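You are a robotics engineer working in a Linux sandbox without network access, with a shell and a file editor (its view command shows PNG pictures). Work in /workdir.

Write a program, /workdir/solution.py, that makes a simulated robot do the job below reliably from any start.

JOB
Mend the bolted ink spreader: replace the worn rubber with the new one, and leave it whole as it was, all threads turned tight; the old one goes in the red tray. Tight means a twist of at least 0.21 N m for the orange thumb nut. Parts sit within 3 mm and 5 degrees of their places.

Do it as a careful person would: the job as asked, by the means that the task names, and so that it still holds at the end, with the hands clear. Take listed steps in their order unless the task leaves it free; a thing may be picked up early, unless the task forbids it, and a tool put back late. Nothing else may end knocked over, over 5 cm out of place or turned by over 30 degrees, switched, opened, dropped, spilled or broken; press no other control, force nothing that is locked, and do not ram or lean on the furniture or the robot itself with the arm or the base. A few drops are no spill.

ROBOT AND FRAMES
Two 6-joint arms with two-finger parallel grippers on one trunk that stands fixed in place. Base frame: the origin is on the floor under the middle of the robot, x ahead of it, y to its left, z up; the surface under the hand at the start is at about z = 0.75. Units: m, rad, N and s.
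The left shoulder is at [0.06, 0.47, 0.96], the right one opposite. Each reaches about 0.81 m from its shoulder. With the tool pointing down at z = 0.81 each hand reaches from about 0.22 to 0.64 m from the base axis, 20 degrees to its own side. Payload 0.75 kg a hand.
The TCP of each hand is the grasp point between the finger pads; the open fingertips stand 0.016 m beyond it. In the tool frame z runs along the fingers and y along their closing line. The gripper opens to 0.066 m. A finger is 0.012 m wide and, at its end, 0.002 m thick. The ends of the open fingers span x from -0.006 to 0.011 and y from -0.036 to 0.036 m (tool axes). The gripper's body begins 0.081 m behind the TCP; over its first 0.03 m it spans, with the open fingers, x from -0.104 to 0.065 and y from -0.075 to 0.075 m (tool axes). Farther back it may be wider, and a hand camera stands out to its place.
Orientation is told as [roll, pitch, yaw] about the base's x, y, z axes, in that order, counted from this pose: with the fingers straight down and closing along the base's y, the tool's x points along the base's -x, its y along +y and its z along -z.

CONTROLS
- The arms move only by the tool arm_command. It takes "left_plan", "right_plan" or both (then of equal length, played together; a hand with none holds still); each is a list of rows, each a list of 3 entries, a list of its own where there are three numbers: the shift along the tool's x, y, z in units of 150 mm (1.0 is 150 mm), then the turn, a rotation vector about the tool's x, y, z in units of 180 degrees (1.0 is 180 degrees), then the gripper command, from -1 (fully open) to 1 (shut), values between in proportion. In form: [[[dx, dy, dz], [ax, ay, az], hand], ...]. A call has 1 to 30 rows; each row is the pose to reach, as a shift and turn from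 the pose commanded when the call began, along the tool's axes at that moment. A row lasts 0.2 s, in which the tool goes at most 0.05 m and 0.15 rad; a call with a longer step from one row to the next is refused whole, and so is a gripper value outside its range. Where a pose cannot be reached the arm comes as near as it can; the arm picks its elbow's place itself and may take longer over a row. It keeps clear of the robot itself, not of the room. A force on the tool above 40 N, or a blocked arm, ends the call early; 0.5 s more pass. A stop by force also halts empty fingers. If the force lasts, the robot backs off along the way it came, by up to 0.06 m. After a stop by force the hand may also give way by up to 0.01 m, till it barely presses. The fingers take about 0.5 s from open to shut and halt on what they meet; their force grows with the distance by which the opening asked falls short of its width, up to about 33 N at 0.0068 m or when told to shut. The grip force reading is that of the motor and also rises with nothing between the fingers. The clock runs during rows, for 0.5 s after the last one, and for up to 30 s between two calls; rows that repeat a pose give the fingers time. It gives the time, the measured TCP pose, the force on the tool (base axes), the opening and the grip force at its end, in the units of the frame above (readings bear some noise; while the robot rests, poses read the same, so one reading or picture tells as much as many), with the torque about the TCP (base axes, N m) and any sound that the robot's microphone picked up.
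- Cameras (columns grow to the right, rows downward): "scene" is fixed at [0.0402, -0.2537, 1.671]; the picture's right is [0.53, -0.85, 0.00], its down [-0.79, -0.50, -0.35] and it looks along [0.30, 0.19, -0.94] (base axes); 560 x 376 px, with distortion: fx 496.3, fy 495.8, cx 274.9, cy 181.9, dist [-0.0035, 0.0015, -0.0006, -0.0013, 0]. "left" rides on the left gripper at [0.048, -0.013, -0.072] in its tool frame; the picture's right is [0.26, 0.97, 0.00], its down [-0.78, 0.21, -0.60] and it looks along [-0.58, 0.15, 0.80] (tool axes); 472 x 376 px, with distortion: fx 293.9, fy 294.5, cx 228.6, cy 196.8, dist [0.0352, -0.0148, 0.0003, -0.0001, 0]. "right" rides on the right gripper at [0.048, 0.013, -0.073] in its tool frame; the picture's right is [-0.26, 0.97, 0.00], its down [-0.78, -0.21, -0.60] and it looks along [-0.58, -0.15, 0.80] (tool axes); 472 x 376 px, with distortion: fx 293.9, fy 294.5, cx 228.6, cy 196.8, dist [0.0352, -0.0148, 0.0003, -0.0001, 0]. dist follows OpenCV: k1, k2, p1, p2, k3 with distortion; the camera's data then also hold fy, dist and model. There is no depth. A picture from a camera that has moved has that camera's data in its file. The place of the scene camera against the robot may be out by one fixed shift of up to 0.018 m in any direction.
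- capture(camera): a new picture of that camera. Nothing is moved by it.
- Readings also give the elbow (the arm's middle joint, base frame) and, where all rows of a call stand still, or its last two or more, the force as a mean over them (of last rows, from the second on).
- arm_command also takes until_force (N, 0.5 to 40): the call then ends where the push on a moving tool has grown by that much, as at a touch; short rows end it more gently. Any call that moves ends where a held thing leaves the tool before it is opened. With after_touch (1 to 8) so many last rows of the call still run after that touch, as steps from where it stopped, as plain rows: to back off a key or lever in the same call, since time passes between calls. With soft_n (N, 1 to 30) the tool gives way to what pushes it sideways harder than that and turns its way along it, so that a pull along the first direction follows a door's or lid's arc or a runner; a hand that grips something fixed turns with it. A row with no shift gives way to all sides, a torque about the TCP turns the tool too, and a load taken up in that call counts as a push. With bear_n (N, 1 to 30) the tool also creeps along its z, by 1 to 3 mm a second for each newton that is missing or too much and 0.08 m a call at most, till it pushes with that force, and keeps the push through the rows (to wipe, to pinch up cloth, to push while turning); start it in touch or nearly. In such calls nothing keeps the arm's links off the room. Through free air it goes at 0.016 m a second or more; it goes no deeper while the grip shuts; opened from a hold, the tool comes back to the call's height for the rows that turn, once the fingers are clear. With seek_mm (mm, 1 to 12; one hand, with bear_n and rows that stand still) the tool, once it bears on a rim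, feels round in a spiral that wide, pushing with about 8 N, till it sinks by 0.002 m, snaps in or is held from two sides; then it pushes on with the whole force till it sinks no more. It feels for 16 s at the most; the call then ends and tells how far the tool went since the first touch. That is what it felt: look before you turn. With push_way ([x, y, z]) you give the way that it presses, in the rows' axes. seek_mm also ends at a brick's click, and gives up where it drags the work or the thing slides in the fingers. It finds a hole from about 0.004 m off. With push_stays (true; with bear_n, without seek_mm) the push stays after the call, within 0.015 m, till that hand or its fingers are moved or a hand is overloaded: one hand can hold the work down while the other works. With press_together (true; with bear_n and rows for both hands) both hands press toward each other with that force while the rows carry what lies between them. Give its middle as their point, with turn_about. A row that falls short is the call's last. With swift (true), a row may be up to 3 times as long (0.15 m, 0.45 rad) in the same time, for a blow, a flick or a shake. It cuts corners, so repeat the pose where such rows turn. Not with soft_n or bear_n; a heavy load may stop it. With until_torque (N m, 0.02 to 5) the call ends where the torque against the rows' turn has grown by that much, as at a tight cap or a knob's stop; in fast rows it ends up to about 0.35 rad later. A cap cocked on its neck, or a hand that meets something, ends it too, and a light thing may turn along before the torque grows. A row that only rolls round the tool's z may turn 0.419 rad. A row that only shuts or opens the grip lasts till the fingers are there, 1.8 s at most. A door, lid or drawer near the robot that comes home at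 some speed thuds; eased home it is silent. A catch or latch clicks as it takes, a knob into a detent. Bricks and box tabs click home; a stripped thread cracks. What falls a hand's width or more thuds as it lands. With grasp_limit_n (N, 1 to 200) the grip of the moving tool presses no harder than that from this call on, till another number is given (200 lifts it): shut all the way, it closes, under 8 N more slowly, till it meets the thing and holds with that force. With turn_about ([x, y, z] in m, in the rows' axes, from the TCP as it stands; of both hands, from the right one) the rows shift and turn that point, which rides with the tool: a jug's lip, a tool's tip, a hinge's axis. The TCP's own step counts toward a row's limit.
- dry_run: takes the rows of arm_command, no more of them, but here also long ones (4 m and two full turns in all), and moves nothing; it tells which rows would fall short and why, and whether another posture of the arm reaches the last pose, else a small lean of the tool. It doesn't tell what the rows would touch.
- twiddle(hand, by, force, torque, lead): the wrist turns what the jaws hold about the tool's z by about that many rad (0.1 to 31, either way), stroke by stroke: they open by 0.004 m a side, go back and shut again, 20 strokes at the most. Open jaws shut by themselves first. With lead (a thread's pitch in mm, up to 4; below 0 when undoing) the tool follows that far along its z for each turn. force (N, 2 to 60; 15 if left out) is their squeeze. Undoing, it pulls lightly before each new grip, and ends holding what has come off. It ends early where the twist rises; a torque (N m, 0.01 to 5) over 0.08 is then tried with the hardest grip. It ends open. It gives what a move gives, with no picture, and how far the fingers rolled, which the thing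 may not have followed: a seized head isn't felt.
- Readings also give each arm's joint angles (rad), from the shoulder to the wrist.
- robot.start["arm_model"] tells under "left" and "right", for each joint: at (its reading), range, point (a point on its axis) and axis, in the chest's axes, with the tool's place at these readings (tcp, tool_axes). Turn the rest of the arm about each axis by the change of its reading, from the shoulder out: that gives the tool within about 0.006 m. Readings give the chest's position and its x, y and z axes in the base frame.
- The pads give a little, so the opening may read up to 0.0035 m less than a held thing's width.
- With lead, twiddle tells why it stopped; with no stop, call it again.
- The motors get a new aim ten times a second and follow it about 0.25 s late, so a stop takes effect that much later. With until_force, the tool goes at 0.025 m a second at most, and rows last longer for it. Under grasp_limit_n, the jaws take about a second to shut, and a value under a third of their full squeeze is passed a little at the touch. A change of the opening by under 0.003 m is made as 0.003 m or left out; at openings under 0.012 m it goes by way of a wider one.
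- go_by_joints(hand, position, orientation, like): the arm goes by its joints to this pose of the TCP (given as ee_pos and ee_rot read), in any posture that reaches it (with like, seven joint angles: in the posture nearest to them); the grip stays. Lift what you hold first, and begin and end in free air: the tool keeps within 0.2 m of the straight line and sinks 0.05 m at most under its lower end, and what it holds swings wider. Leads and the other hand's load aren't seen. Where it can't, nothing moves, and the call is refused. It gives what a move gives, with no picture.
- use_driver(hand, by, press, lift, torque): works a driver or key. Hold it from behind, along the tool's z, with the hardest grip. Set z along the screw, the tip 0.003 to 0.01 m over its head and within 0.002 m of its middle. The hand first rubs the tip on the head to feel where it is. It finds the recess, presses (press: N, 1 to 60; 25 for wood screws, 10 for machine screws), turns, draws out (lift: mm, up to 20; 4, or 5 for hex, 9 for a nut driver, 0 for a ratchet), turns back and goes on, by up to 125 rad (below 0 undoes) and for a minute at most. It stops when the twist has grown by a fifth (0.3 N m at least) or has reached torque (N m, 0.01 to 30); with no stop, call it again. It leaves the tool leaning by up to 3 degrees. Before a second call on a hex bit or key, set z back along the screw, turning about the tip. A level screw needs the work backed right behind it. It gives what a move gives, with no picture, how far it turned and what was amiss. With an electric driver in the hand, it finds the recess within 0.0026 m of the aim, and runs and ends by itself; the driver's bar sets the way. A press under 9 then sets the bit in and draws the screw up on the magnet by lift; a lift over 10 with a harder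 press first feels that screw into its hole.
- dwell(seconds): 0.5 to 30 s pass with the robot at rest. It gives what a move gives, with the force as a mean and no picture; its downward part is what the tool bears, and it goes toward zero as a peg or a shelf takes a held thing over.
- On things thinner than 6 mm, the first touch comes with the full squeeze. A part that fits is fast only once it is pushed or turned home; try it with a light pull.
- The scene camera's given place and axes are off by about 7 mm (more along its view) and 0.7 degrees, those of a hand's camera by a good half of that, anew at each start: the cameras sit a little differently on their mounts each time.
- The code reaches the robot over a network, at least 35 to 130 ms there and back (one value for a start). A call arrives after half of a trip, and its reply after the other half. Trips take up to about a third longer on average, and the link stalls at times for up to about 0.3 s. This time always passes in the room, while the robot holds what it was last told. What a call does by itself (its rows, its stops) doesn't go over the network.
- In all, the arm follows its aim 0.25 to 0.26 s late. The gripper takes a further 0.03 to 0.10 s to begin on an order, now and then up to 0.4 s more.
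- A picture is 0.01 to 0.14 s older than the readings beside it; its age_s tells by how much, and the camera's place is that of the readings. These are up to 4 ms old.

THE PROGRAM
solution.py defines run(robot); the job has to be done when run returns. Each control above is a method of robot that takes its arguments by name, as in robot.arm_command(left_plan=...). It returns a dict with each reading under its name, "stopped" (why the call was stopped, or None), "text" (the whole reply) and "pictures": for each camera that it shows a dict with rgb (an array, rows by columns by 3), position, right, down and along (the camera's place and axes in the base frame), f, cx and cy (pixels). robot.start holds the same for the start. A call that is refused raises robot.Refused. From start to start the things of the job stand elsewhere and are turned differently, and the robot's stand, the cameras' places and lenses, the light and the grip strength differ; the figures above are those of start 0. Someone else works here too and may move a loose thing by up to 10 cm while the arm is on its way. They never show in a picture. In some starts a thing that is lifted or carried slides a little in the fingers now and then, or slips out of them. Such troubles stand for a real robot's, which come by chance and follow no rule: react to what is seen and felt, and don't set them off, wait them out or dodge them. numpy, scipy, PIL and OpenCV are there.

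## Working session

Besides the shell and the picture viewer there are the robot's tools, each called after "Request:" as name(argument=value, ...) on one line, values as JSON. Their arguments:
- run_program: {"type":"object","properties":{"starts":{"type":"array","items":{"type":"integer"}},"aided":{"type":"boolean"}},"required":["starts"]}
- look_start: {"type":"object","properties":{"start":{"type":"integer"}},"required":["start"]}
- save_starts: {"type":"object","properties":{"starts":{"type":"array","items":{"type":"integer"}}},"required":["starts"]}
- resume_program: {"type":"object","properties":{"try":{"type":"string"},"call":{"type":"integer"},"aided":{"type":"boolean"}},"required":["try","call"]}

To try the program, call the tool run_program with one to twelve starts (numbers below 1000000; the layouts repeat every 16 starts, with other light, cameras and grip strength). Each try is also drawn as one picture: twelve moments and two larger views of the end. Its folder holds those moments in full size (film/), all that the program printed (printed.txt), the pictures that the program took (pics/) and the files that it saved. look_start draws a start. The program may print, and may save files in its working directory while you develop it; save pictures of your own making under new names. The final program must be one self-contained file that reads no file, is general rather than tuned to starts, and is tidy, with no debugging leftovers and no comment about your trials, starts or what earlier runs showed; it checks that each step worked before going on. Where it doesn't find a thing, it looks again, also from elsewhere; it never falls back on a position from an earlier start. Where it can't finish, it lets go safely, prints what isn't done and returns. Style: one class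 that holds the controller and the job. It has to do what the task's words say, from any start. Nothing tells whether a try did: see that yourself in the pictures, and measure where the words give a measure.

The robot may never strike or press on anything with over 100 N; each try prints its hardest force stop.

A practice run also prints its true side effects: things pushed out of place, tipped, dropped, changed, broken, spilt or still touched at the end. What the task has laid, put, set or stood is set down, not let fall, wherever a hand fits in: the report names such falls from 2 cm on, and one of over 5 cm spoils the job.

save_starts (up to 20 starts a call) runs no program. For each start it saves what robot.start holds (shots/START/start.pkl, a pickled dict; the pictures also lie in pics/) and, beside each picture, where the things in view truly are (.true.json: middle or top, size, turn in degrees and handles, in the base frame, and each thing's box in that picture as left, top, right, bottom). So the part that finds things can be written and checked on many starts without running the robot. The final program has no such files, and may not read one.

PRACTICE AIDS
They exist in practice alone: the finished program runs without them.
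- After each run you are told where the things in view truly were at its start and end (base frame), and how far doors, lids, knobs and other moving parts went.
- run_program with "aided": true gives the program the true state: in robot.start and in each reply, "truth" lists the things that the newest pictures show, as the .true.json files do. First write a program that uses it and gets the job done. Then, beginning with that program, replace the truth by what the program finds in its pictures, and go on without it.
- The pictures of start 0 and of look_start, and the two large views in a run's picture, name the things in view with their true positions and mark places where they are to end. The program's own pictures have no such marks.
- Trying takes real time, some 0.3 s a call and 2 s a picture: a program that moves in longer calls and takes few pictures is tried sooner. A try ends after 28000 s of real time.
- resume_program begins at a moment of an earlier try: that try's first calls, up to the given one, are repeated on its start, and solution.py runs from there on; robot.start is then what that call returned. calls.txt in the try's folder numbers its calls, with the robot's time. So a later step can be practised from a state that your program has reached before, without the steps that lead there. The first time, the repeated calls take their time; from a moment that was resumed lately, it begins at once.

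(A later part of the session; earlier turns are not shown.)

Request:
run_program(starts=[17,18,19,20,22,24,25,26,27,28,29,31], aided=true)

```text
start 17: the program ran to its end; ended at 557 s after 313 calls; force stops 0; side effects: none; picture: runs/017_start17/film.png
truly, at the start (base frame, m): new rubber middle [0.403, 0.328, 0.768], turned -170.0 degrees; clamp bar middle [0.405, 0.04, 0.789], turned -90.0 degrees; orange thumb nut middle [0.405, 0.04, 0.802], turned -90.0 degrees; worn rubber middle [0.394, 0.04, 0.779], turned -90.0 degrees; red tray top [0.385, -0.17, 0.754], turned -94.0 degrees; red tray middle [0.385, -0.17, 0.764], turned -94.0 degrees; spreader handle middle [0.436, 0.04, 0.783], turned -90.0 degrees; spreader jig middle [0.425, 0.04, 0.762], turned -90.0 degrees; spreader leaflet middle [0.617, 0.011, 0.883], turned -91.0 degrees; rubber band middle [0.458, -0.381, 0.751], turned -90.0 degrees; spares board middle [0.379, 0.325, 0.758], turned -90.0 degrees; jar lid middle [0.564, -0.426, 0.813], turned -90.0 degrees; pigment jar middle [0.564, -0.426, 0.784], turned -90.0 degrees
truly, at the end (base frame, m): new rubber middle [0.395, 0.041, 0.779], turned -91.0 degrees; clamp bar middle [0.406, 0.039, 0.789], turned -91.0 degrees; orange thumb nut middle [0.405, 0.04, 0.802], turned -142.0 degrees; worn rubber middle [0.381, -0.168, 0.758], turned -4.0 degrees; red tray top [0.385, -0.17, 0.754], turned -94.0 degrees; spares board middle [0.379, 0.324, 0.758], turned -90.0 degrees; cardboard sheet middle [0.375, -0.54, 0.752], turned -90.0 degrees; masking tape wad middle [0.432, -0.515, 0.758], turned -115.0 degrees; rubber band middle [0.458, -0.381, 0.751], turned -90.0 degrees; bottle cap middle [0.554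, -0.553, 0.89], turned -162.0 degrees; rubber band middle [0.48, -0.455, 0.754], turned -90.0 degrees; rubber band middle [0.482, -0.451, 0.752], turned -90.0 degrees; rubber band middle [0.489, -0.45, 0.755], turned -90.0 degrees; rubber band middle [0.488, -0.449, 0.751], turned -90.0 degrees; cardboard disc middle [0.483, -0.51, 0.751], turned -90.0 degrees; jar lid middle [0.564, -0.426, 0.813], turned -90.0 degrees
The spreader is mended and the worn rubber lies in the red tray.
calls 313 clock 557.4 real 1538

start 18: the program ran to its end; ended at 604 s after 321 calls; force stops 0; side effects: none; picture: runs/017_start18/film.png
truly, at the start (base frame, m): new rubber middle [0.263, 0.303, 0.77], turned 101.0 degrees; clamp bar middle [0.355, -0.01, 0.789], turned -90.0 degrees; orange thumb nut middle [0.355, -0.01, 0.802], turned -90.0 degrees; worn rubber middle [0.344, -0.01, 0.779], turned -90.0 degrees; red tray top [0.352, -0.236, 0.754], turned -86.0 degrees; red tray middle [0.352, -0.236, 0.764], turned -86.0 degrees; spreader handle middle [0.386, -0.01, 0.783], turned -90.0 degrees; spreader leaflet middle [0.566, -0.042, 0.883], turned -91.0 degrees; spreader jig middle [0.375, -0.01, 0.762], turned -90.0 degrees; rubber band middle [0.408, -0.431, 0.751], turned -90.0 degrees; cord offcut middle [0.461, -0.432, 0.752]; spares board middle [0.346, 0.233, 0.758], turned -91.0 degrees; jar lid middle [0.514, -0.476, 0.813], turned -90.0 degrees; pigment jar middle [0.514, -0.476, 0.784], turned -90.0 degrees; rubber band middle [0.439, -0.5, 0.755], turned -90.0 degrees; rubber band middle [0.438, -0.499, 0.751], turned -90.0 degrees
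truly, at the end (base frame, m): new rubber middle [0.345, -0.01, 0.779], turned -91.0 degrees; clamp bar middle [0.356, -0.011, 0.789], turned -91.0 degrees; orange thumb nut middle [0.355, -0.01, 0.802], turned -113.0 degrees; worn rubber middle [0.367, -0.237, 0.758], turned -176.0 degrees; red tray top [0.353, -0.235, 0.754], turned -86.0 degrees; rubber band middle [0.408, -0.431, 0.751], turned -90.0 degrees; jar lid middle [0.514, -0.476, 0.813], turned -90.0 degrees; masking tape wad middle [0.382, -0.565, 0.758], turned -115.0 degrees; rubber band middle [0.43, -0.505, 0.754], turned -90.0 degrees; rubber band middle [0.432, -0.501, 0.752], turned -90.0 degrees; rubber band middle [0.439, -0.5, 0.755], turned -90.0 degrees; rubber band middle [0.438, -0.499, 0.751], turned -90.0 degrees; cardboard sheet middle [0.325, -0.59, 0.752], turned -90.0 degrees; cord offcut middle [0.461, -0.432, 0.752]; cardboard disc middle [0.433, -0.56, 0.751], turned -90.0 degrees; pigment jar middle [0.514, -0.476, 0.784], turned -90.0 degrees
The spreader is mended and the worn rubber lies in the red tray.
calls 321 clock 604.0 real 1585

start 19: the program ran to its end; ended at 638 s after 330 calls; force stops 0; side effects: none; picture: runs/017_start19/film.png
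truly, at the start (base frame, m): new rubber middle [0.293, 0.338, 0.769], turned -47.0 degrees; clamp bar middle [0.355, 0.04, 0.789], turned -90.0 degrees; orange thumb nut middle [0.355, 0.04, 0.802], turned -90.0 degrees; worn rubber middle [0.344, 0.04, 0.779], turned -90.0 degrees; red tray top [0.35, -0.154, 0.754], turned -82.0 degrees; spreader handle middle [0.386, 0.04, 0.783], turned -90.0 degrees; red tray middle [0.35, -0.154, 0.764], turned -82.0 degrees; spreader jig middle [0.375, 0.04, 0.762], turned -90.0 degrees; spares board middle [0.366, 0.281, 0.758], turned -91.0 degrees; spreader leaflet middle [0.585, 0.01, 0.883], turned -90.0 degrees; foam offcut middle [0.585, 0.294, 0.752], its own corners [[0.508, 0.375, 0.752], [0.495, 0.232, 0.752], [0.659, 0.237, 0.752], [0.676, 0.334, 0.752]], 100% lying open; flowered cloth middle [0.593, 0.362, 0.753], its own corners [[0.485, 0.475, 0.753], [0.475, 0.272, 0.751], [0.689, 0.33, 0.756], [0.665, 0.422, 0.752]], 100% lying open; cloth scrap middle [0.476, 0.458, 0.751], its own corners [[0.449, 0.504, 0.751], [0.454, 0.441, 0.751], [0.493, 0.414, 0.751], [0.513, 0.474, 0.751]], 100% lying open; rubber band middle [0.408, -0.381, 0.751], turned -90.0 degrees; cord offcut middle [0.461, -0.382, 0.752]
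truly, at the end (base frame, m): new rubber middle [0.344, 0.041, 0.779], turned -91.0 degrees; clamp bar middle [0.355, 0.04, 0.789], turned -91.0 degrees; orange thumb nut middle [0.355, 0.041, 0.802], turned -127.0 degrees; worn rubber middle [0.364, -0.154, 0.758], turned -172.0 degrees; red tray top [0.351, -0.154, 0.754], turned -82.0 degrees; bottle cap middle [0.504, -0.553, 0.89], turned -162.0 degrees; masking tape wad middle [0.382, -0.515, 0.758], turned -115.0 degrees; cardboard sheet middle [0.325, -0.54, 0.752], turned -90.0 degrees; rubber band middle [0.408, -0.381, 0.751], turned -90.0 degrees; rubber band middle [0.43, -0.455, 0.754], turned -90.0 degrees; rubber band middle [0.432, -0.451, 0.752], turned -90.0 degrees; rubber band middle [0.439, -0.45, 0.755], turned -90.0 degrees; rubber band middle [0.438, -0.449, 0.751], turned -90.0 degrees; jar lid middle [0.514, -0.426, 0.813], turned -90.0 degrees; cardboard disc middle [0.433, -0.51, 0.751], turned -90.0 degrees; spares board middle [0.366, 0.281, 0.758], turned -91.0 degrees
The spreader is mended and the worn rubber lies in the red tray.
calls 330 clock 637.5 real 1740

start 20: the program ran to its end; ended at 651 s after 335 calls; force stops 0; side effects: none; picture: runs/017_start20/film.png
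truly, at the start (base frame, m): new rubber middle [0.337, 0.268, 0.769], turned -141.0 degrees; clamp bar middle [0.405, -0.01, 0.789], turned -90.0 degrees; orange thumb nut middle [0.405, -0.01, 0.802], turned -90.0 degrees; worn rubber middle [0.394, -0.01, 0.779], turned -90.0 degrees; red tray top [0.369, -0.204, 0.754], turned -87.0 degrees; spares board middle [0.38, 0.27, 0.758], turned -87.0 degrees; spreader handle middle [0.436, -0.01, 0.783], turned -90.0 degrees; spreader jig middle [0.425, -0.01, 0.762], turned -90.0 degrees; red tray middle [0.369, -0.204, 0.764], turned -87.0 degrees; spreader leaflet middle [0.615, -0.043, 0.883], turned -88.0 degrees; cloth scrap middle [0.526, 0.408, 0.751], its own corners [[0.499, 0.454, 0.751], [0.504, 0.391, 0.751], [0.543, 0.364, 0.751], [0.563, 0.424, 0.751]], 100% lying open; foam offcut middle [0.635, 0.244, 0.752], its own corners [[0.558, 0.325, 0.752], [0.545, 0.182, 0.752], [0.709, 0.187, 0.752], [0.726, 0.284, 0.752]], 100% lying open; flowered cloth middle [0.643, 0.312, 0.753], its own corners [[0.535, 0.425, 0.753], [0.525, 0.222, 0.751], [0.739, 0.28, 0.756], [0.715, 0.372, 0.752]], 100% lying open
truly, at the end (base frame, m): new rubber middle [0.394, -0.01, 0.779], turned -91.0 degrees; clamp bar middle [0.405, -0.01, 0.789], turned -90.0 degrees; orange thumb nut middle [0.405, -0.01, 0.802], turned -140.0 degrees; worn rubber middle [0.365, -0.205, 0.758], turned -176.0 degrees; cardboard sheet middle [0.375, -0.59, 0.752], turned -90.0 degrees; rubber band middle [0.459, -0.431, 0.751], turned -90.0 degrees; masking tape wad middle [0.432, -0.565, 0.758], turned -115.0 degrees; spares board middle [0.38, 0.27, 0.758], turned -87.0 degrees; rubber band middle [0.48, -0.505, 0.754], turned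 -90.0 degrees; rubber band middle [0.482, -0.501, 0.752], turned -90.0 degrees; rubber band middle [0.489, -0.5, 0.755], turned -90.0 degrees; rubber band middle [0.488, -0.499, 0.751], turned -90.0 degrees; bottle cap middle [0.554, -0.603, 0.89], turned -162.0 degrees; cloth scrap middle [0.526, 0.408, 0.751], its own corners [[0.499, 0.454, 0.751], [0.504, 0.391, 0.751], [0.543, 0.364, 0.751], [0.563, 0.424, 0.751]], 100% lying open; cord offcut middle [0.511, -0.432, 0.752]; cardboard disc middle [0.483, -0.56, 0.751], turned -90.0 degrees
139 the new rubber has moved
The spreader is mended and the worn rubber lies in the red tray.
calls 335 clock 650.6 real 1710

start 22: the program ran to its end; ended at 647 s after 323 calls; force stops 0; side effects: none; picture: runs/017_start22/film.png
truly, at the start (base frame, m): new rubber middle [0.343, 0.328, 0.771], turned -124.0 degrees; clamp bar middle [0.355, 0.04, 0.789], turned -90.0 degrees; orange thumb nut middle [0.355, 0.04, 0.802], turned -90.0 degrees; worn rubber middle [0.344, 0.04, 0.779], turned -90.0 degrees; red tray top [0.33, -0.185, 0.754], turned -81.0 degrees; spreader handle middle [0.386, 0.04, 0.783], turned -90.0 degrees; red tray middle [0.33, -0.185, 0.764], turned -81.0 degrees; spreader jig middle [0.375, 0.04, 0.762], turned -90.0 degrees; spreader leaflet middle [0.585, 0.01, 0.883], turned -90.0 degrees; spares board middle [0.352, 0.289, 0.758], turned -88.0 degrees; flowered cloth middle [0.593, 0.362, 0.753], its own corners [[0.485, 0.475, 0.753], [0.475, 0.272, 0.751], [0.689, 0.33, 0.756], [0.665, 0.422, 0.752]], 100% lying open; cloth scrap middle [0.476, 0.458, 0.751], its own corners [[0.449, 0.504, 0.751], [0.454, 0.441, 0.751], [0.493, 0.414, 0.751], [0.513,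 0.474, 0.751]], 100% lying open; foam offcut middle [0.585, 0.294, 0.752], its own corners [[0.508, 0.375, 0.752], [0.495, 0.232, 0.752], [0.659, 0.237, 0.752], [0.676, 0.334, 0.752]], 100% lying open; rubber band middle [0.409, -0.381, 0.751], turned -90.0 degrees; cord offcut middle [0.461, -0.382, 0.752]; jar lid middle [0.514, -0.426, 0.813], turned -90.0 degrees
truly, at the end (base frame, m): new rubber middle [0.345, 0.039, 0.779], turned -91.0 degrees; clamp bar middle [0.356, 0.039, 0.789], turned -90.0 degrees; orange thumb nut middle [0.355, 0.04, 0.802], turned -129.0 degrees; worn rubber middle [0.239, 0.451, 0.76], turned -90.0 degrees; red tray top [0.33, -0.185, 0.754], turned -81.0 degrees; bottle cap middle [0.504, -0.553, 0.89], turned -162.0 degrees; masking tape wad middle [0.382, -0.515, 0.758], turned -115.0 degrees; cardboard sheet middle [0.325, -0.54, 0.752], turned -90.0 degrees; rubber band middle [0.409, -0.381, 0.751], turned -90.0 degrees; rubber band middle [0.43, -0.455, 0.754], turned -90.0 degrees; rubber band middle [0.432, -0.451, 0.752], turned -90.0 degrees; rubber band middle [0.439, -0.45, 0.755], turned -90.0 degrees; jar lid middle [0.514, -0.426, 0.813], turned -90.0 degrees; rubber band middle [0.438, -0.449, 0.751], turned -90.0 degrees; cardboard disc middle [0.433, -0.51, 0.751], turned -90.0 degrees; spares board middle [0.352, 0.288, 0.758], turned -89.0 degrees
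The spreader is mended and the worn rubber lies in the red tray.
calls 323 clock 646.7 real 1774

start 24: the program ran to its end; ended at 559 s after 310 calls; force stops 0; side effects: none; picture: runs/017_start24/film.png
truly, at the start (base frame, m): new rubber middle [0.323, 0.341, 0.771], turned 98.0 degrees; clamp bar middle [0.405, 0.04, 0.789], turned -90.0 degrees; orange thumb nut middle [0.405, 0.04, 0.802], turned -90.0 degrees; worn rubber middle [0.394, 0.04, 0.779], turned -90.0 degrees; red tray top [0.37, -0.206, 0.754], turned -83.0 degrees; spreader handle middle [0.436, 0.04, 0.783], turned -90.0 degrees; spreader jig middle [0.425, 0.04, 0.762], turned -90.0 degrees; red tray middle [0.37, -0.206, 0.764], turned -83.0 degrees; spares board middle [0.405, 0.306, 0.758], turned -91.0 degrees; spreader leaflet middle [0.635, 0.01, 0.883], turned -90.0 degrees; foam offcut middle [0.635, 0.294, 0.752], its own corners [[0.558, 0.375, 0.752], [0.545, 0.232, 0.752], [0.709, 0.237, 0.752], [0.726, 0.334, 0.752]], 100% lying open; flowered cloth middle [0.643, 0.362, 0.753], its own corners [[0.535, 0.475, 0.753], [0.525, 0.272, 0.751], [0.739, 0.33, 0.756], [0.715, 0.422, 0.752]], 100% lying open; rubber band middle [0.459, -0.381, 0.751], turned -90.0 degrees; cord offcut middle [0.511, -0.382, 0.752]; jar lid middle [0.564, -0.426, 0.813], turned -90.0 degrees
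truly, at the end (base frame, m): new rubber middle [0.394, 0.041, 0.779], turned -91.0 degrees; clamp bar middle [0.405, 0.04, 0.789], turned -90.0 degrees; orange thumb nut middle [0.405, 0.04, 0.802], turned -106.0 degrees; worn rubber middle [0.368, -0.205, 0.758], turned -173.0 degrees; red tray top [0.37, -0.206, 0.754], turned -83.0 degrees; cardboard sheet middle [0.375, -0.54, 0.752], turned -90.0 degrees; masking tape wad middle [0.432, -0.515, 0.758], turned -115.0 degrees; spares board middle [0.405, 0.306, 0.758], turned -91.0 degrees; rubber band middle [0.459, -0.381, 0.751], turned -90.0 degrees; bottle cap middle [0.554, -0.553, 0.89], turned -162.0 degrees; rubber band middle [0.48, -0.455, 0.754], turned -90.0 degrees; rubber band middle [0.482, -0.451, 0.752], turned -90.0 degrees; rubber band middle [0.489, -0.45, 0.755], turned -90.0 degrees; rubber band middle [0.488, -0.449, 0.751], turned -90.0 degrees; cardboard disc middle [0.483, -0.51, 0.751], turned -90.0 degrees; jar lid middle [0.564, -0.426, 0.813], turned -90.0 degrees
198 the thumb nut has moved
The spreader is mended and the worn rubber lies in the red tray.
calls 310 clock 559.3 real 1630

start 25: the program ran to its end; ended at 579 s after 331 calls; force stops 0; side effects: none; picture: runs/017_start25/film.png
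truly, at the start (base frame, m): new rubber middle [0.424, 0.117, 0.77], turned -163.0 degrees; clamp bar middle [0.405, -0.11, 0.789], turned -90.0 degrees; orange thumb nut middle [0.405, -0.11, 0.802], turned -90.0 degrees; worn rubber middle [0.394, -0.11, 0.779], turned -90.0 degrees; red tray top [0.376, -0.343, 0.754], turned -102.0 degrees; spares board middle [0.375, 0.127, 0.758], turned -91.0 degrees; spreader handle middle [0.436, -0.11, 0.783], turned -90.0 degrees; spreader jig middle [0.425, -0.11, 0.762], turned -90.0 degrees; red tray middle [0.376, -0.343, 0.764], turned -102.0 degrees; spreader leaflet middle [0.626, -0.146, 0.883], turned -89.0 degrees; foam offcut middle [0.635, 0.144, 0.752], its own corners [[0.558, 0.225, 0.752], [0.545, 0.082, 0.752], [0.709, 0.087, 0.752], [0.726, 0.184, 0.752]], 100% lying open; flowered cloth middle [0.643, 0.211, 0.753], its own corners [[0.535, 0.325, 0.753], [0.525, 0.122, 0.751], [0.739, 0.18, 0.756], [0.715, 0.272, 0.752]], 100% lying open; cloth scrap middle [0.526, 0.308, 0.751], its own corners [[0.499, 0.354, 0.751], [0.504, 0.291, 0.751], [0.543, 0.264, 0.751], [0.563, 0.324, 0.751]], 100% lying open; rubber band middle [0.458, -0.531, 0.751], turned -90.0 degrees
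truly, at the end (base frame, m): new rubber middle [0.395, -0.109, 0.779], turned -91.0 degrees; clamp bar middle [0.406, -0.109, 0.789], turned -91.0 degrees; orange thumb nut middle [0.405, -0.11, 0.802], turned -104.0 degrees; worn rubber middle [0.372, -0.34, 0.758], turned -13.0 degrees; red tray top [0.376, -0.343, 0.754], turned -102.0 degrees; red tray middle [0.376, -0.343, 0.764], turned -102.0 degrees; rubber band middle [0.458, -0.531, 0.751], turned -90.0 degrees; cord offcut middle [0.511, -0.532, 0.752]; rubber band middle [0.48, -0.605, 0.754], turned -90.0 degrees; rubber band middle [0.482, -0.601, 0.752], turned -90.0 degrees; rubber band middle [0.489, -0.6, 0.755], turned -90.0 degrees; rubber band middle [0.488, -0.599, 0.751], turned -90.0 degrees; jar lid middle [0.564, -0.576, 0.813], turned -90.0 degrees; cloth scrap middle [0.526, 0.308, 0.751], its own corners [[0.499, 0.354, 0.751], [0.504, 0.291, 0.751], [0.543, 0.264, 0.751], [0.563, 0.324, 0.751]], 100% lying open; masking tape wad middle [0.432, -0.665, 0.758], turned -115.0 degrees; cardboard sheet middle [0.375, -0.69, 0.752], turned -90.0 degrees
The spreader is mended and the worn rubber lies in the red tray.
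calls 331 clock 579.1 real 1689

start 26: the program ran to its end; ended at 574 s after 320 calls; force stops 0; side effects: none; picture: runs/017_start26/film.png
truly, at the start (base frame, m): new rubber middle [0.483, 0.18, 0.771], turned 169.0 degrees; clamp bar middle [0.455, -0.16, 0.789], turned -90.0 degrees; orange thumb nut middle [0.455, -0.16, 0.802], turned -90.0 degrees; worn rubber middle [0.444, -0.16, 0.779], turned -90.0 degrees; red tray top [0.435, -0.389, 0.754], turned -89.0 degrees; red tray middle [0.435, -0.389, 0.764], turned -89.0 degrees; spares board middle [0.457, 0.102, 0.758], turned -91.0 degrees; spreader handle middle [0.486, -0.16, 0.783], turned -90.0 degrees; spreader jig middle [0.475, -0.16, 0.762], turned -90.0 degrees; spreader leaflet middle [0.685, -0.19, 0.883], turned -90.0 degrees; rubber band middle [0.508, -0.581, 0.751], turned -90.0 degrees; cord offcut middle [0.561, -0.582, 0.752]; jar lid middle [0.614, -0.626, 0.813], turned -90.0 degrees; pigment jar middle [0.614, -0.626, 0.784], turned -90.0 degrees; rubber band middle [0.539, -0.65, 0.755], turned -90.0 degrees; rubber band middle [0.538, -0.649, 0.751], turned -90.0 degrees
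truly, at the end (base frame, m): new rubber middle [0.445, -0.159, 0.779], turned -91.0 degrees; clamp bar middle [0.455, -0.16, 0.789], turned -91.0 degrees; orange thumb nut middle [0.455, -0.16, 0.802], turned -85.0 degrees; worn rubber middle [0.44, -0.389, 0.758], turned 1.0 degrees; red tray top [0.436, -0.388, 0.754], turned -89.0 degrees; red tray middle [0.436, -0.388, 0.764], turned -89.0 degrees; rubber band middle [0.508, -0.581, 0.751], turned -90.0 degrees; cord offcut middle [0.561, -0.582, 0.752]; rubber band middle [0.53, -0.655, 0.754], turned -90.0 degrees; rubber band middle [0.532, -0.651, 0.752], turned -90.0 degrees; rubber band middle [0.539, -0.65, 0.755], turned -90.0 degrees; rubber band middle [0.538, -0.649, 0.751], turned -90.0 degrees; jar lid middle [0.614, -0.626, 0.813], turned -90.0 degrees; masking tape wad middle [0.482, -0.715, 0.758], turned -115.0 degrees; cardboard sheet middle [0.425, -0.74, 0.752], turned -90.0 degrees; spreader handle middle [0.486, -0.16, 0.783], turned -91.0 degrees
The spreader is mended and the worn rubber lies in the red tray.
calls 320 clock 573.5 real 1658

start 27: the program ran to its end; ended at 624 s after 329 calls; force stops 0; side effects: none; picture: runs/017_start27/film.png
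truly, at the start (base frame, m): new rubber middle [0.5, 0.145, 0.77], turned 110.0 degrees; clamp bar middle [0.455, -0.06, 0.789], turned -90.0 degrees; orange thumb nut middle [0.455, -0.06, 0.802], turned -90.0 degrees; worn rubber middle [0.444, -0.06, 0.779], turned -90.0 degrees; red tray top [0.461, -0.309, 0.754], turned -92.0 degrees; red tray middle [0.461, -0.309, 0.764], turned -92.0 degrees; spreader handle middle [0.486, -0.06, 0.783], turned -90.0 degrees; spreader jig middle [0.475, -0.06, 0.762], turned -90.0 degrees; spares board middle [0.44, 0.198, 0.758], turned -99.0 degrees; spreader leaflet middle [0.685, -0.09, 0.883], turned -90.0 degrees
truly, at the end (base frame, m): new rubber middle [0.445, -0.059, 0.779], turned -91.0 degrees; clamp bar middle [0.455, -0.059, 0.789], turned -90.0 degrees; orange thumb nut middle [0.455, -0.059, 0.802], turned -96.0 degrees; worn rubber middle [0.466, -0.308, 0.758], turned -2.0 degrees; red tray top [0.462, -0.308, 0.754], turned -92.0 degrees; red tray middle [0.462, -0.308, 0.764], turned -92.0 degrees; rubber band middle [0.508, -0.481, 0.751], turned -90.0 degrees; cardboard sheet middle [0.425, -0.64, 0.752], turned -90.0 degrees; masking tape wad middle [0.482, -0.615, 0.758], turned -115.0 degrees; rubber band middle [0.53, -0.555, 0.754], turned -90.0 degrees; rubber band middle [0.532, -0.551, 0.752], turned -90.0 degrees; rubber band middle [0.539, -0.55, 0.755], turned -90.0 degrees; cord offcut middle [0.561, -0.482, 0.752]; spares board middle [0.44, 0.198, 0.758], turned -99.0 degrees; cardboard disc middle [0.533, -0.61, 0.751], turned -90.0 degrees; jar lid middle [0.614, -0.526, 0.813], turned -90.0 degrees
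The spreader is mended and the worn rubber lies in the red tray.
calls 329 clock 623.6 real 1844

start 28: the program ran to its end; ended at 520 s after 281 calls; force stops 0; side effects: none; picture: runs/017_start28/film.png
truly, at the start (base frame, m): new rubber middle [0.334, 0.3, 0.769], turned -63.0 degrees; clamp bar middle [0.355, -0.06, 0.789], turned -90.0 degrees; orange thumb nut middle [0.355, -0.06, 0.802], turned -90.0 degrees; worn rubber middle [0.344, -0.06, 0.779], turned -90.0 degrees; red tray top [0.315, -0.275, 0.754], turned -88.0 degrees; spreader handle middle [0.386, -0.06, 0.783], turned -90.0 degrees; red tray middle [0.315, -0.275, 0.764], turned -88.0 degrees; spreader jig middle [0.375, -0.06, 0.762], turned -90.0 degrees; spreader leaflet middle [0.585, -0.09, 0.883], turned -90.0 degrees; spares board middle [0.356, 0.199, 0.758], turned -94.0 degrees; rubber band middle [0.408, -0.481, 0.751], turned -90.0 degrees; cord offcut middle [0.461, -0.482, 0.752]; jar lid middle [0.514, -0.526, 0.813], turned -90.0 degrees; lead connector middle [0.688, -0.339, 0.755], turned 95.0 degrees; pigment jar middle [0.514, -0.526, 0.784], turned -90.0 degrees; rubber band middle [0.439, -0.55, 0.755], turned -90.0 degrees
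truly, at the end (base frame, m): new rubber middle [0.344, -0.059, 0.779], turned -91.0 degrees; clamp bar middle [0.354, -0.06, 0.789], turned -91.0 degrees; orange thumb nut middle [0.355, -0.06, 0.802], turned -99.0 degrees; worn rubber middle [0.313, -0.273, 0.758], turned -178.0 degrees; red tray top [0.316, -0.274, 0.754], turned -88.0 degrees; rubber band middle [0.408, -0.481, 0.751], turned -90.0 degrees; red tray middle [0.316, -0.274, 0.764], turned -88.0 degrees; jar lid middle [0.514, -0.526, 0.813], turned -90.0 degrees; cord offcut middle [0.461, -0.482, 0.752]; rubber band middle [0.43, -0.555, 0.754], turned -90.0 degrees; rubber band middle [0.432, -0.551, 0.752], turned -90.0 degrees; rubber band middle [0.439, -0.55, 0.755], turned -90.0 degrees; rubber band middle [0.438, -0.549, 0.751], turned -90.0 degrees; masking tape wad middle [0.382, -0.615, 0.758], turned -115.0 degrees; cloth scrap middle [0.476, 0.358, 0.751], its own corners [[0.449, 0.404, 0.751], [0.454, 0.341, 0.751], [0.493, 0.314, 0.751], [0.513, 0.374, 0.751]], 100% lying open; pigment jar middle [0.514, -0.526, 0.784], turned -90.0 degrees
The spreader is mended and the worn rubber lies in the red tray.
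calls 281 clock 520.3 real 1437

start 29: the program ran to its end; ended at 569 s after 224 calls; force stops 8, the hardest at 47 N; side effects: sq worn on the floor; sq worn was dropped, not set down; picture: runs/017_start29/film.png
truly, at the start (base frame, m): new rubber middle [0.388, 0.134, 0.763], turned -21.0 degrees; clamp bar middle [0.405, -0.16, 0.789], turned -90.0 degrees; orange thumb nut middle [0.405, -0.16, 0.802], turned -90.0 degrees; worn rubber middle [0.394, -0.16, 0.779], turned -90.0 degrees; red tray top [0.372, -0.39, 0.754], turned -87.0 degrees; red tray middle [0.372, -0.39, 0.764], turned -87.0 degrees; spares board middle [0.39, 0.103, 0.758], turned -94.0 degrees; spreader handle middle [0.436, -0.16, 0.783], turned -90.0 degrees; spreader jig middle [0.425, -0.16, 0.762], turned -90.0 degrees; spreader leaflet middle [0.618, -0.211, 0.883], turned -90.0 degrees; rubber band middle [0.459, -0.581, 0.751], turned -90.0 degrees; cord offcut middle [0.511, -0.582, 0.752]; jar lid middle [0.564, -0.626, 0.813], turned -90.0 degrees; rubber band middle [0.489, -0.65, 0.755], turned -90.0 degrees; rubber band middle [0.482, -0.651, 0.752], turned -90.0 degrees; rubber band middle [0.48, -0.655, 0.754], turned -90.0 degrees
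truly, at the end (base frame, m): new rubber middle [0.388, 0.134, 0.763], turned -21.0 degrees; clamp bar middle [0.306, -0.134, 0.755], turned -90.0 degrees; orange thumb nut middle [0.306, -0.236, 0.758], turned -51.0 degrees; worn rubber middle [-0.088, 0.385, 0.004], turned -33.0 degrees; red tray top [0.372, -0.39, 0.754], turned -87.0 degrees; red tray middle [0.372, -0.39, 0.764], turned -87.0 degrees; rubber band middle [0.459, -0.581, 0.751], turned -90.0 degrees; cord offcut middle [0.511, -0.582, 0.752]; jar lid middle [0.564, -0.626, 0.813], turned -90.0 degrees; rubber band middle [0.48, -0.655, 0.754], turned -90.0 degrees; rubber band middle [0.482, -0.651, 0.752], turned -90.0 degrees; rubber band middle [0.489, -0.65, 0.755], turned -90.0 degrees; rubber band middle [0.488, -0.649, 0.751], turned -90.0 degrees; spreader handle middle [0.436, -0.16, 0.783], turned -90.0 degrees; spreader jig middle [0.425, -0.16, 0.762], turned -90.0 degrees; cloth scrap middle [0.526, 0.258, 0.751], its own corners [[0.499, 0.304, 0.751], [0.504, 0.241, 0.751], [0.543, 0.214, 0.751], [0.563, 0.274, 0.751]], 100% lying open
159 the left arm was stopped: stopped in row 8 (left hand): the force on the tool passed its limit at 46 N (the readings are from after the stop); the com
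168 the left arm was stopped: stopped in row 25 (left hand): the force on the tool passed its limit at 47 N (the readings are from after the stop); the co
177 the left arm was stopped: stopped in row 10 (left hand): the force on the tool passed its limit at 40 N (the readings are from after the stop); the co
186 the left arm was stopped: stopped in row 10 (left hand): the force on the tool passed its limit at 40 N (the readings are from after the stop); the co
195 the left arm was stopped: stopped in row 11 (left hand): the force on the tool passed its limit at 40 N (the readings are from after the stop); the co
204 the left arm was stopped: stopped in row 11 (left hand): the force on the tool passed its limit at 40 N (the readings are from after the stop); the co
213 the left arm was stopped: stopped in row 11 (left hand): the force on the tool passed its limit at 40 N (the readings are from after the stop); the co
222 the left arm was stopped: stopped in row 10 (left hand): the force on the tool passed its limit at 40 N (the readings are from after the stop); the co
Not done: lay the worn rubber in the red tray; put the new rubber on; put the clamp bar on; screw the thumb nut on tight; check the whole spreader
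calls 224 clock 568.6 real 1571

start 31: the program ran to its end; ended at 630 s after 354 calls; force stops 0; side effects: none; picture: runs/017_start31/film.png
truly, at the start (base frame, m): new rubber middle [0.391, 0.273, 0.771], turned -111.0 degrees; clamp bar middle [0.405, -0.01, 0.789], turned -90.0 degrees; orange thumb nut middle [0.405, -0.01, 0.802], turned -90.0 degrees; worn rubber middle [0.394, -0.01, 0.779], turned -90.0 degrees; red tray top [0.389, -0.212, 0.754], turned -89.0 degrees; spares board middle [0.41, 0.25, 0.758], turned -92.0 degrees; red tray middle [0.389, -0.212, 0.764], turned -89.0 degrees; spreader handle middle [0.436, -0.01, 0.783], turned -90.0 degrees; spreader jig middle [0.425, -0.01, 0.762], turned -90.0 degrees; spreader leaflet middle [0.635, -0.04, 0.883], turned -90.0 degrees; foam offcut middle [0.635, 0.244, 0.752], its own corners [[0.558, 0.325, 0.752], [0.545, 0.182, 0.752], [0.709, 0.187, 0.752], [0.726, 0.284, 0.752]], 100% lying open; cloth scrap middle [0.526, 0.408, 0.751], its own corners [[0.499, 0.454, 0.751], [0.504, 0.391, 0.751], [0.543, 0.364, 0.751], [0.563, 0.424, 0.751]], 100% lying open; rubber band middle [0.458, -0.431, 0.751], turned -90.0 degrees; flowered cloth middle [0.643, 0.311, 0.753], its own corners [[0.535, 0.425, 0.753], [0.525, 0.222, 0.751], [0.739, 0.28, 0.756], [0.715, 0.372, 0.752]], 100% lying open
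truly, at the end (base frame, m): new rubber middle [0.394, -0.009, 0.779], turned -91.0 degrees; clamp bar middle [0.405, -0.01, 0.789], turned -91.0 degrees; orange thumb nut middle [0.405, -0.01, 0.802], turned -92.0 degrees; worn rubber middle [0.392, -0.212, 0.758], turned -179.0 degrees; red tray top [0.39, -0.211, 0.754], turned -89.0 degrees; rubber band middle [0.458, -0.431, 0.751], turned -90.0 degrees; cardboard sheet middle [0.375, -0.59, 0.752], turned -90.0 degrees; masking tape wad middle [0.432, -0.565, 0.758], turned -115.0 degrees; rubber band middle [0.48, -0.505, 0.754], turned -90.0 degrees; rubber band middle [0.482, -0.501, 0.752], turned -90.0 degrees; rubber band middle [0.489, -0.5, 0.755], turned -90.0 degrees; rubber band middle [0.488, -0.499, 0.751], turned -90.0 degrees; spares board middle [0.41, 0.25, 0.758], turned -92.0 degrees; cord offcut middle [0.511, -0.432, 0.752]; jar lid middle [0.564, -0.476, 0.813], turned -90.0 degrees; bottle cap middle [0.554, -0.603, 0.89], turned -162.0 degrees
168 the new rubber does not go over the posts
220 the clamp bar does not go over the posts
The spreader is mended and the worn rubber lies in the red tray.
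calls 354 clock 629.5 real 1774
```

```bash
cd /workdir/runs && sed -n '/MARK s06/,/MARK s08/p' 017_start22/dev.txt | cut -c1-200
```

```text
[95 206s] MARK s06
[96 209s] move [ 48. 239. 175.] l [ -0.79  -0.39  -0.56 -10.33  -0.78  -4.78] q6 2.09 F [ 1.9 -0.7  0.3] M [ 0.1   0.07 -0.02] w 39.6 0.0
[97 209s]   sight red tray NONE
[98 215s] move [-38. 259. 145.] l [ 0.31 -0.82  1.37 -3.92 -1.79 -3.05] q6 -0.09 F [ 1.2 -2.7 -0.3] M [ 0.09  0.1  -0.02] w 39.6 0.0
[99 215s]   sight red tray NONE
[100 220s] move [-13. 395. 145.] l [-1.09 -0.26 -0.41 -9.97  5.12  4.6 ] q6 0.91 F [-1.3  1.2 -0.5] M [-0.01 -0.09  0.02] w 39.6 0.1
[101 220s]   sight red tray NONE
[103 228s] move [ -4.  99. 175.] l [ 0.79  1.04  0.27  0.98 -1.3   0.15] q6 -1.40 F [ 0.   0.3 -1. ] M [0.13 0.07 0.  ] w 39.6 0.0
[104 228s]   sight red tray NONE
[105 233s] move [-53. 198. 175.] l [ 0.7  -1.27  0.08 -5.96 -7.13  6.26] q6 -2.90 F [ 1.4 -2.3 -0.8] M [-0.07 -0.04  0.04] w 39.6 0.0
[106 233s]   sight red tray 0.69 0.35 0.62 [-115.29  408.91    0.7 ] [ -0.14  -0.19 -89.81] 
[106 233s] PLAN worn rubber -> red tray ('left', array([  0.  , -22.83,  19.33]), array([ 0.  ,  0.35, -0.94]), array([-0.  , -0.94, -0.35]))
[107 238s] move [-11. -32.  86.] l [  0.4   -3.51  13.17 -14.27 -10.13  -6.3 ] q6 -2.64 F [-1.1  2.9  2.6] M [0.11 0.06 0.02] w 39.6 0.0
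[108 238s]   sight worn rubber 0.84 0.66 1.00 [-10.69  -2.41  24.88] [0.29 0.07 0.06] err [ 1.32 -2.43  0.38] tilt 0
[110 244s] move [-11. -30.  57.] l [-0.32  2.5  -8.48 11.57  6.28  2.22] q6 -2.67 F [-2.   4.5 -0.6] M [-0.09 -0.1  -0.07] w 61.6 0.2
[116 253s] settle x6 l [-0.41  1.   -3.99  3.19  4.53 -2.58] q6 -2.67 F [ 4.  -8.9 -0.7] M [0.12 0.04 0.01] w 61.6 0.1
[117 254s] move [-11. -25.  44.] l [ 0.59 -0.41  2.29 -2.    0.96  2.03] q6 -2.68 F [ 0.7 -2.6 -0.4] M [-0.03 -0.07 -0.01] w 61.6 0.0
[118 256s] settle x1 l [0.19 0.15 0.64 1.19 0.74 0.17] q6 -2.68 F [ 3.7 -7.2 -1.3] M [0.1  0.   0.03] w 61.6 0.2
[119 256s]   sight worn rubber 0.66 0.60 1.00 [-11.78  -0.92  25.13] [0.15 0.23 0.06] err [ 0.23 -0.93  0.63] tilt 0
[120 258s] shut l [-10.42 -25.32  45.5 ] q6 -2.68 F [ 4.2 -9.   1.2] M [0.39 0.07 0.03] w 43.3 32.5
[122 261s]    trace (-0.5 -0.4 -26.9) (0.4 -1.5 -18.6)
[122 261s] creep [ -9. -25.  77.] None l [  0.35  -1.47 -18.58  -4.99  -1.93  -2.45] q6 -2.67 F [-3.4  6.1 -1.1] M [-0.09  0.03  0.01] w 43.3 32.4
[123 263s] move [ -9. -27.  91.] l [ 0.07  1.19 -7.05  8.15  1.33  1.79] q6 -2.66 F [ 1.2 -2.6 -1.6] M [ 0.   -0.03  0.03] w 43.3 32.4
[124 264s] move [ -9. -27.  91.] l [-0.91  0.89 -1.66  0.76  3.47  1.05] q6 -2.66 F [-0.5  1.8 -2. ] M [-0.13 -0.05 -0.01] w 43.3 32.2
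[125 264s]   held worn rubber 0.85 0.72 [-15.35  -0.06  27.18] up [-20.68   0.51 -53.44] err [ 0.04 -0.88  0.55] tilt 1
[126 268s] move [-100.  325.   88.] l [ -0.14  -1.82   2.42 -22.36  -6.8    3.56] q6 -2.55 F [ 0.   1.  -1.9] M [-0.14 -0.08  0.02] w 43.3 32.1
[127 268s]   held worn rubber 0.97 0.81 [-15.28  -0.03  27.17] up [-20.64   0.46 -53.45] err [-0.42 -1.33  0.37] tilt 1
[127 268s]   sight red tray NONE
[128 271s] move [-100.  445.   88.] l [  1.43  -3.46   0.85 -10.71  -1.96  -4.96] q6 -2.24 F [ 1.5 -1.1 -1. ] M [0.03 0.1  0.05] w 43.3 31.9
[129 271s]   held worn rubber 0.97 0.82 [-15.29  -0.03  27.18] up [-20.64   0.46 -53.45] err [-0.71 -0.71  1.1 ] tilt 1
[129 271s]   sight red tray NONE
[130 274s] move [-55. 405. 148.] l [-0.76  1.04 -1.19  5.04  6.32  2.07] q6 -2.19 F [ 0.4 -1.1 -0.8] M [-0.02  0.07  0.02] w 43.3 32.6
[131 274s]   held worn rubber 0.97 0.82 [-15.3   -0.04  27.18] up [-20.65   0.52 -53.45] err [-1.18 -0.98  0.43] tilt 0
[131 274s]   sight red tray 0.91 0.17 0.80 [-115.95  408.9     0.37] [ -0.02  -0.01 -89.95] 
[132 276s] move [-116.  385.   88.] l [ 0.62  1.2   0.17  2.16 -6.92 -3.76] q6 -2.47 F [-0.8  0.4 -0.3] M [0.   0.01 0.02] w 43.3 32.3
[133 278s] move [-116.  385.   36.] l [ 0.06 -0.01  0.26  1.29  3.18 -0.08] q6 -2.61 F [-1.4  0.8 -1.3] M [-0.07  0.   -0.02] w 43.3 32.4
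[133 278s] settle x0 l [ 0.06 -0.01  0.26  1.29  3.18 -0.08] q6 -2.61 F [-1.4  0.8 -1.3] M [-0.07  0.   -0.02] w 43.3 32.4
[134 280s] move [-116.  385.   22.] l [-0.26  0.63  6.17  7.89  2.92  2.82] q6 -2.65 F [-2.7  0.6 13. ] M [-0.16 -0.09 -0.01] w 43.3 32.5
[136 284s] move [-117.  385.   85.] l [-0.98 -0.16 -1.55 -1.48  2.98 -2.57] q6 -2.47 F [ 1.  -0.9 -0.9] M [0.03 0.05 0.  ] w 62.2 0.1
[137 284s]   sight worn rubber 0.99 0.67 1.00 [-116.69  410.      5.37] [-2.91 -3.88  0.02] err [-0.99 -0.77 -0.14] tilt 5
[137 284s] MARK s07
[139 292s] move [-48. 402. 240.] l [ 0.16  0.22  1.28  0.14 -1.52 -3.18] q6 0.36 F [-1.5  0.   0. ] M [0.02 0.03 0.  ] w 62.2 0.0
[140 296s] move [ -62. -337.  145.] r [  0.09  -1.71  -1.56 -10.4    1.12  -5.3 ] q6 0.11 F [-0.7 -0.9 -1.5] M [ 0.05 -0.05 -0.01] w 65.9 0.1
[141 296s]   sight new rubber NONE
[142 303s] move [ -36. -242.  145.] r [ 0.5   0.53 -1.27 -6.07  1.83  1.7 ] q6 1.84 F [ 1.9  2.7 -0.3] M [-0.03  0.13 -0.02] w 65.9 0.0
[143 303s]   sight new rubber NONE
[145 317s] move [  59. -157.  145.] r [ 1.04  1.06 -0.57  1.78  1.99 -0.47] q6 -2.90 F [ 0.3  0.3 -0.3] M [ 0.01  0.03 -0.02] w 65.9 0.1
[146 317s]   sight new rubber NONE
[147 324s] move [  34. -473.  145.] r [ 0.44  1.54  0.13 15.39 -5.08 -4.15] q6 -2.01 F [ 1.6 -0.5 -1.2] M [ 0.02 -0.03  0.01] w 65.9 0.1
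[148 324s]   sight new rubber NONE
[149 330s] move [ -56. -363.  145.] r [-0.89 -2.08  0.29 -1.45 -2.91  6.57] q6 -1.57 F [-0.8 -0.6 -0.5] M [ 0.06 -0.06 -0.05] w 65.9 0.1
[150 330s]   sight new rubber NONE
[151 336s] move [ 124. -363.  145.] r [-1.47  0.47 -2.16 -6.46  8.91 -1.1 ] q6 -1.77 F [-0.6 -0.8 -0.4] M [-0.1   0.09 -0.02] w 65.9 0.1
[152 336s]   sight new rubber NONE
[153 343s] move [ -53. -478.  239.] r [ 0.91  1.29  0.05  9.7  -8.21  3.17] q6 -0.40 F [-0.7  0.1 -0.5] M [ 0.02 -0.09 -0.07] w 65.9 0.0
[154 348s] move [-61.  35. 145.] l [-0.65  1.87 -6.72 22.66  1.09 -2.51] q6 -0.55 F [ 0.6 -0.4 -0.1] M [ 0.11  0.03 -0.01] w 62.2 0.1
[155 348s]   sight new rubber NONE
[156 354s] move [-61. 285. 145.] l [  0.29  -1.14   0.69 -17.13  -0.86   3.59] q6 -0.05 F [-0.2 -0.2 -0.8] M [-0.07 -0.06  0.04] w 62.2 0.0
[157 354s]   sight new rubber 0.97 0.88 1.00 [-13.18 287.86  17.66] [  0.09   0.05 -33.7 ] err [-1.18 -0.15  1.16] tilt 0
[157 354s] PLAN new rubber -> spreader ('left', array([ 0. ,  3. , 17.5]), array([ 0.,  0., -1.]), array([-0., -1.,  0.]))
[158 360s] move [-13.  26. 119.] l [ 0.04  1.76 -6.1  17.92  3.4  -0.92] q6 0.05 F [ 0.5 -2.  -0.5] M [ 0.06 -0.01 -0.02] w 62.2 0.1
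[159 360s]   sight spreader 0.86 0.86 1.00 [ 0.76 -0.58 -0.22] [-0.03 -0.04 -0.01] err [-0.27  0.43  0.1 ] tilt 0
[160 365s] move [-17. 282.  84.] l [ -0.33  -1.56   0.16 -13.03   1.09   1.39] q6 -1.49 F [ 2.4 -1.7 -0.6] M [0.05 0.13 0.01] w 62.2 0.1
[161 365s]   sight new rubber 0.98 0.72 1.00 [-12.91 287.58  17.33] [  0.2   -0.34 -33.66] err [-0.94 -0.42  0.83] tilt 0
[163 368s] move [-11. 290.  49.] l [-1.29 -0.42  0.49 -2.61  4.09 -6.57] q6 -1.47 F [-2.3  0.3  0.2] M [-0.07 -0.15  0.04] w 62.2 0.0
[163 368s] settle x0 l [-1.29 -0.42  0.49 -2.61  4.09 -6.57] q6 -1.47 F [-2.3  0.3  0.2] M [-0.07 -0.15  0.04] w 62.2 0.0
[164 370s] move [-11. 290.  35.] l [ 0.68 -0.19 -0.33 -1.08 -3.23  9.55] q6 -1.49 F [-0.2  0.4 -0.7] M [0.05 0.1  0.03] w 62.2 0.0
[165 372s] settle x1 l [ 0.06 -0.78 -0.26 -1.64 -0.95 -4.54] q6 -1.48 F [-0.2 -0.7 -0.7] M [-0.01  0.01 -0.01] w 62.2 0.1
[166 372s]   sight new rubber 0.97 0.66 1.00 [-13.03 287.48  17.14] [  0.22  -0.12 -33.67] err [-1.05 -0.53  0.64] tilt 0
[167 373s] shut l [-11.69 289.49  34.86] q6 -1.48 F [-0.4 -0.6  0.6] M [ 0.03  0.02 -0.02] w 43.7 33.2
[168 376s] move [-12. 289.  88.] l [-0.38 -0.28 -0.35 -1.79 -5.3  -2.78] q6 -1.48 F [-1.3  1.1 -1.9] M [ 0.01 -0.06 -0.01] w 43.7 32.7
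[169 376s]   held new rubber 0.95 0.59 [ 2.71  0.04 17.47] up [  0.06   0.09 -57.3 ] err [-0.5  -0.01  0.71] tilt 0
[170 380s] move [ 50. -58.  85.] l [ 1.9   1.62 -6.56 20.86  5.37 -0.62] q6 -2.55 F [ 2.4 -3.2 -0.1] M [0.11 0.11 0.01] w 43.7 32.3
[171 380s]   held new rubber 0.94 0.59 [ 2.54  0.06 17.57] up [  0.06  -0.04 -57.3 ] err [ 0.54 -0.5   0.79] tilt 1
[171 380s]   sight spreader NONE
[172 382s] move [ 52. -56.  89.] l [ -1.54   2.16 -12.77  10.93   7.46  -0.07] q6 -2.55 F [  7.1 -10.2  -2.9] M [0.1  0.08 0.06] w 43.7 32.8
[173 384s] move [ 52. -56.  89.] l [ 0.04  0.3  -0.84  5.06  3.33  0.79] q6 -2.55 F [ 5.7 -9.1 -2.2] M [ 0.07  0.09 -0.01] w 43.7 32.6
[174 386s] move [-55.  22. 146.] l [ -0.29  -0.36   8.85 -19.45 -15.94   0.84] q6 -2.65 F [ 0.7 -1.7 -0.8] M [-0.03 -0.07 -0.02] w 43.7 32.6
[175 386s]   held new rubber 0.97 0.60 [ 2.6   0.08 17.63] up [  0.12   0.05 -57.3 ] err [-0.38 -1.24  0.33] tilt 1
[175 386s]   sight spreader 0.98 0.31 1.00 [ 0.49 -1.16 -0.22] [-0.09  0.12 -0.19] err [-0.44 -0.21  0.02] tilt 0
[176 389s] move [-10.   2.  82.] l [ 0.86  2.06  1.45  4.83 -3.03  1.66] q6 -2.58 F [-1.6  2.8 -1. ] M [-0.07 -0.05 -0.05] w 43.7 33.3
[177 390s] move [-10.   2.  76.] l [-1.42 -1.37  0.69 -3.06  4.85 -3.4 ] q6 -2.57 F [ 1.1 -2.  -1.7] M [0.08 0.04 0.02] w 43.7 32.8
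[179 393s] settle x2 l [-0.18  0.36  0.36  2.23  0.6  -2.15] q6 -2.58 F [-0.9  2.3 -1.5] M [-0.07 -0.09 -0.03] w 43.7 33.3
[191 410s]    trace (0.0 -0.6 32.1) (0.8 0.9 26.4) (1.1 -0.3 26.7) (-0.1 0.8 26.5) (-0.2 0.3 25.2) (0.1 0.0 20.6) (0.1 -0.3 17.7) (0.8 0.8 13.9) (-0.0 -0.3 11.3) (-0.8 0.3 5.6) (0.2 -0.2 4.1) (0.8 -0.
[191 410s] creep [-10.   2.  41.] None l [ 0.78 -0.62  1.91 -2.33 -2.62  0.83] q6 -2.58 F [0.5 1.1 2.8] M [ 0.21 -0.1   0.02] w 43.7 32.7
[193 413s] move [-10.   1.  86.] l [ 0.71 -0.39 -3.02 -0.22 -3.68 -2.4 ] q6 -2.58 F [ 1.  -2.3 -0.5] M [-0.03 -0.01 -0.02] w 61.7 0.0
[194 413s]   sight new rubber 0.87 0.59 1.00 [-10.03  -2.13  25.23] [ 0.17 -0.33 -0.08] err [-0.06 -1.15  0.73] tilt 0
[194 413s] MARK s08
```

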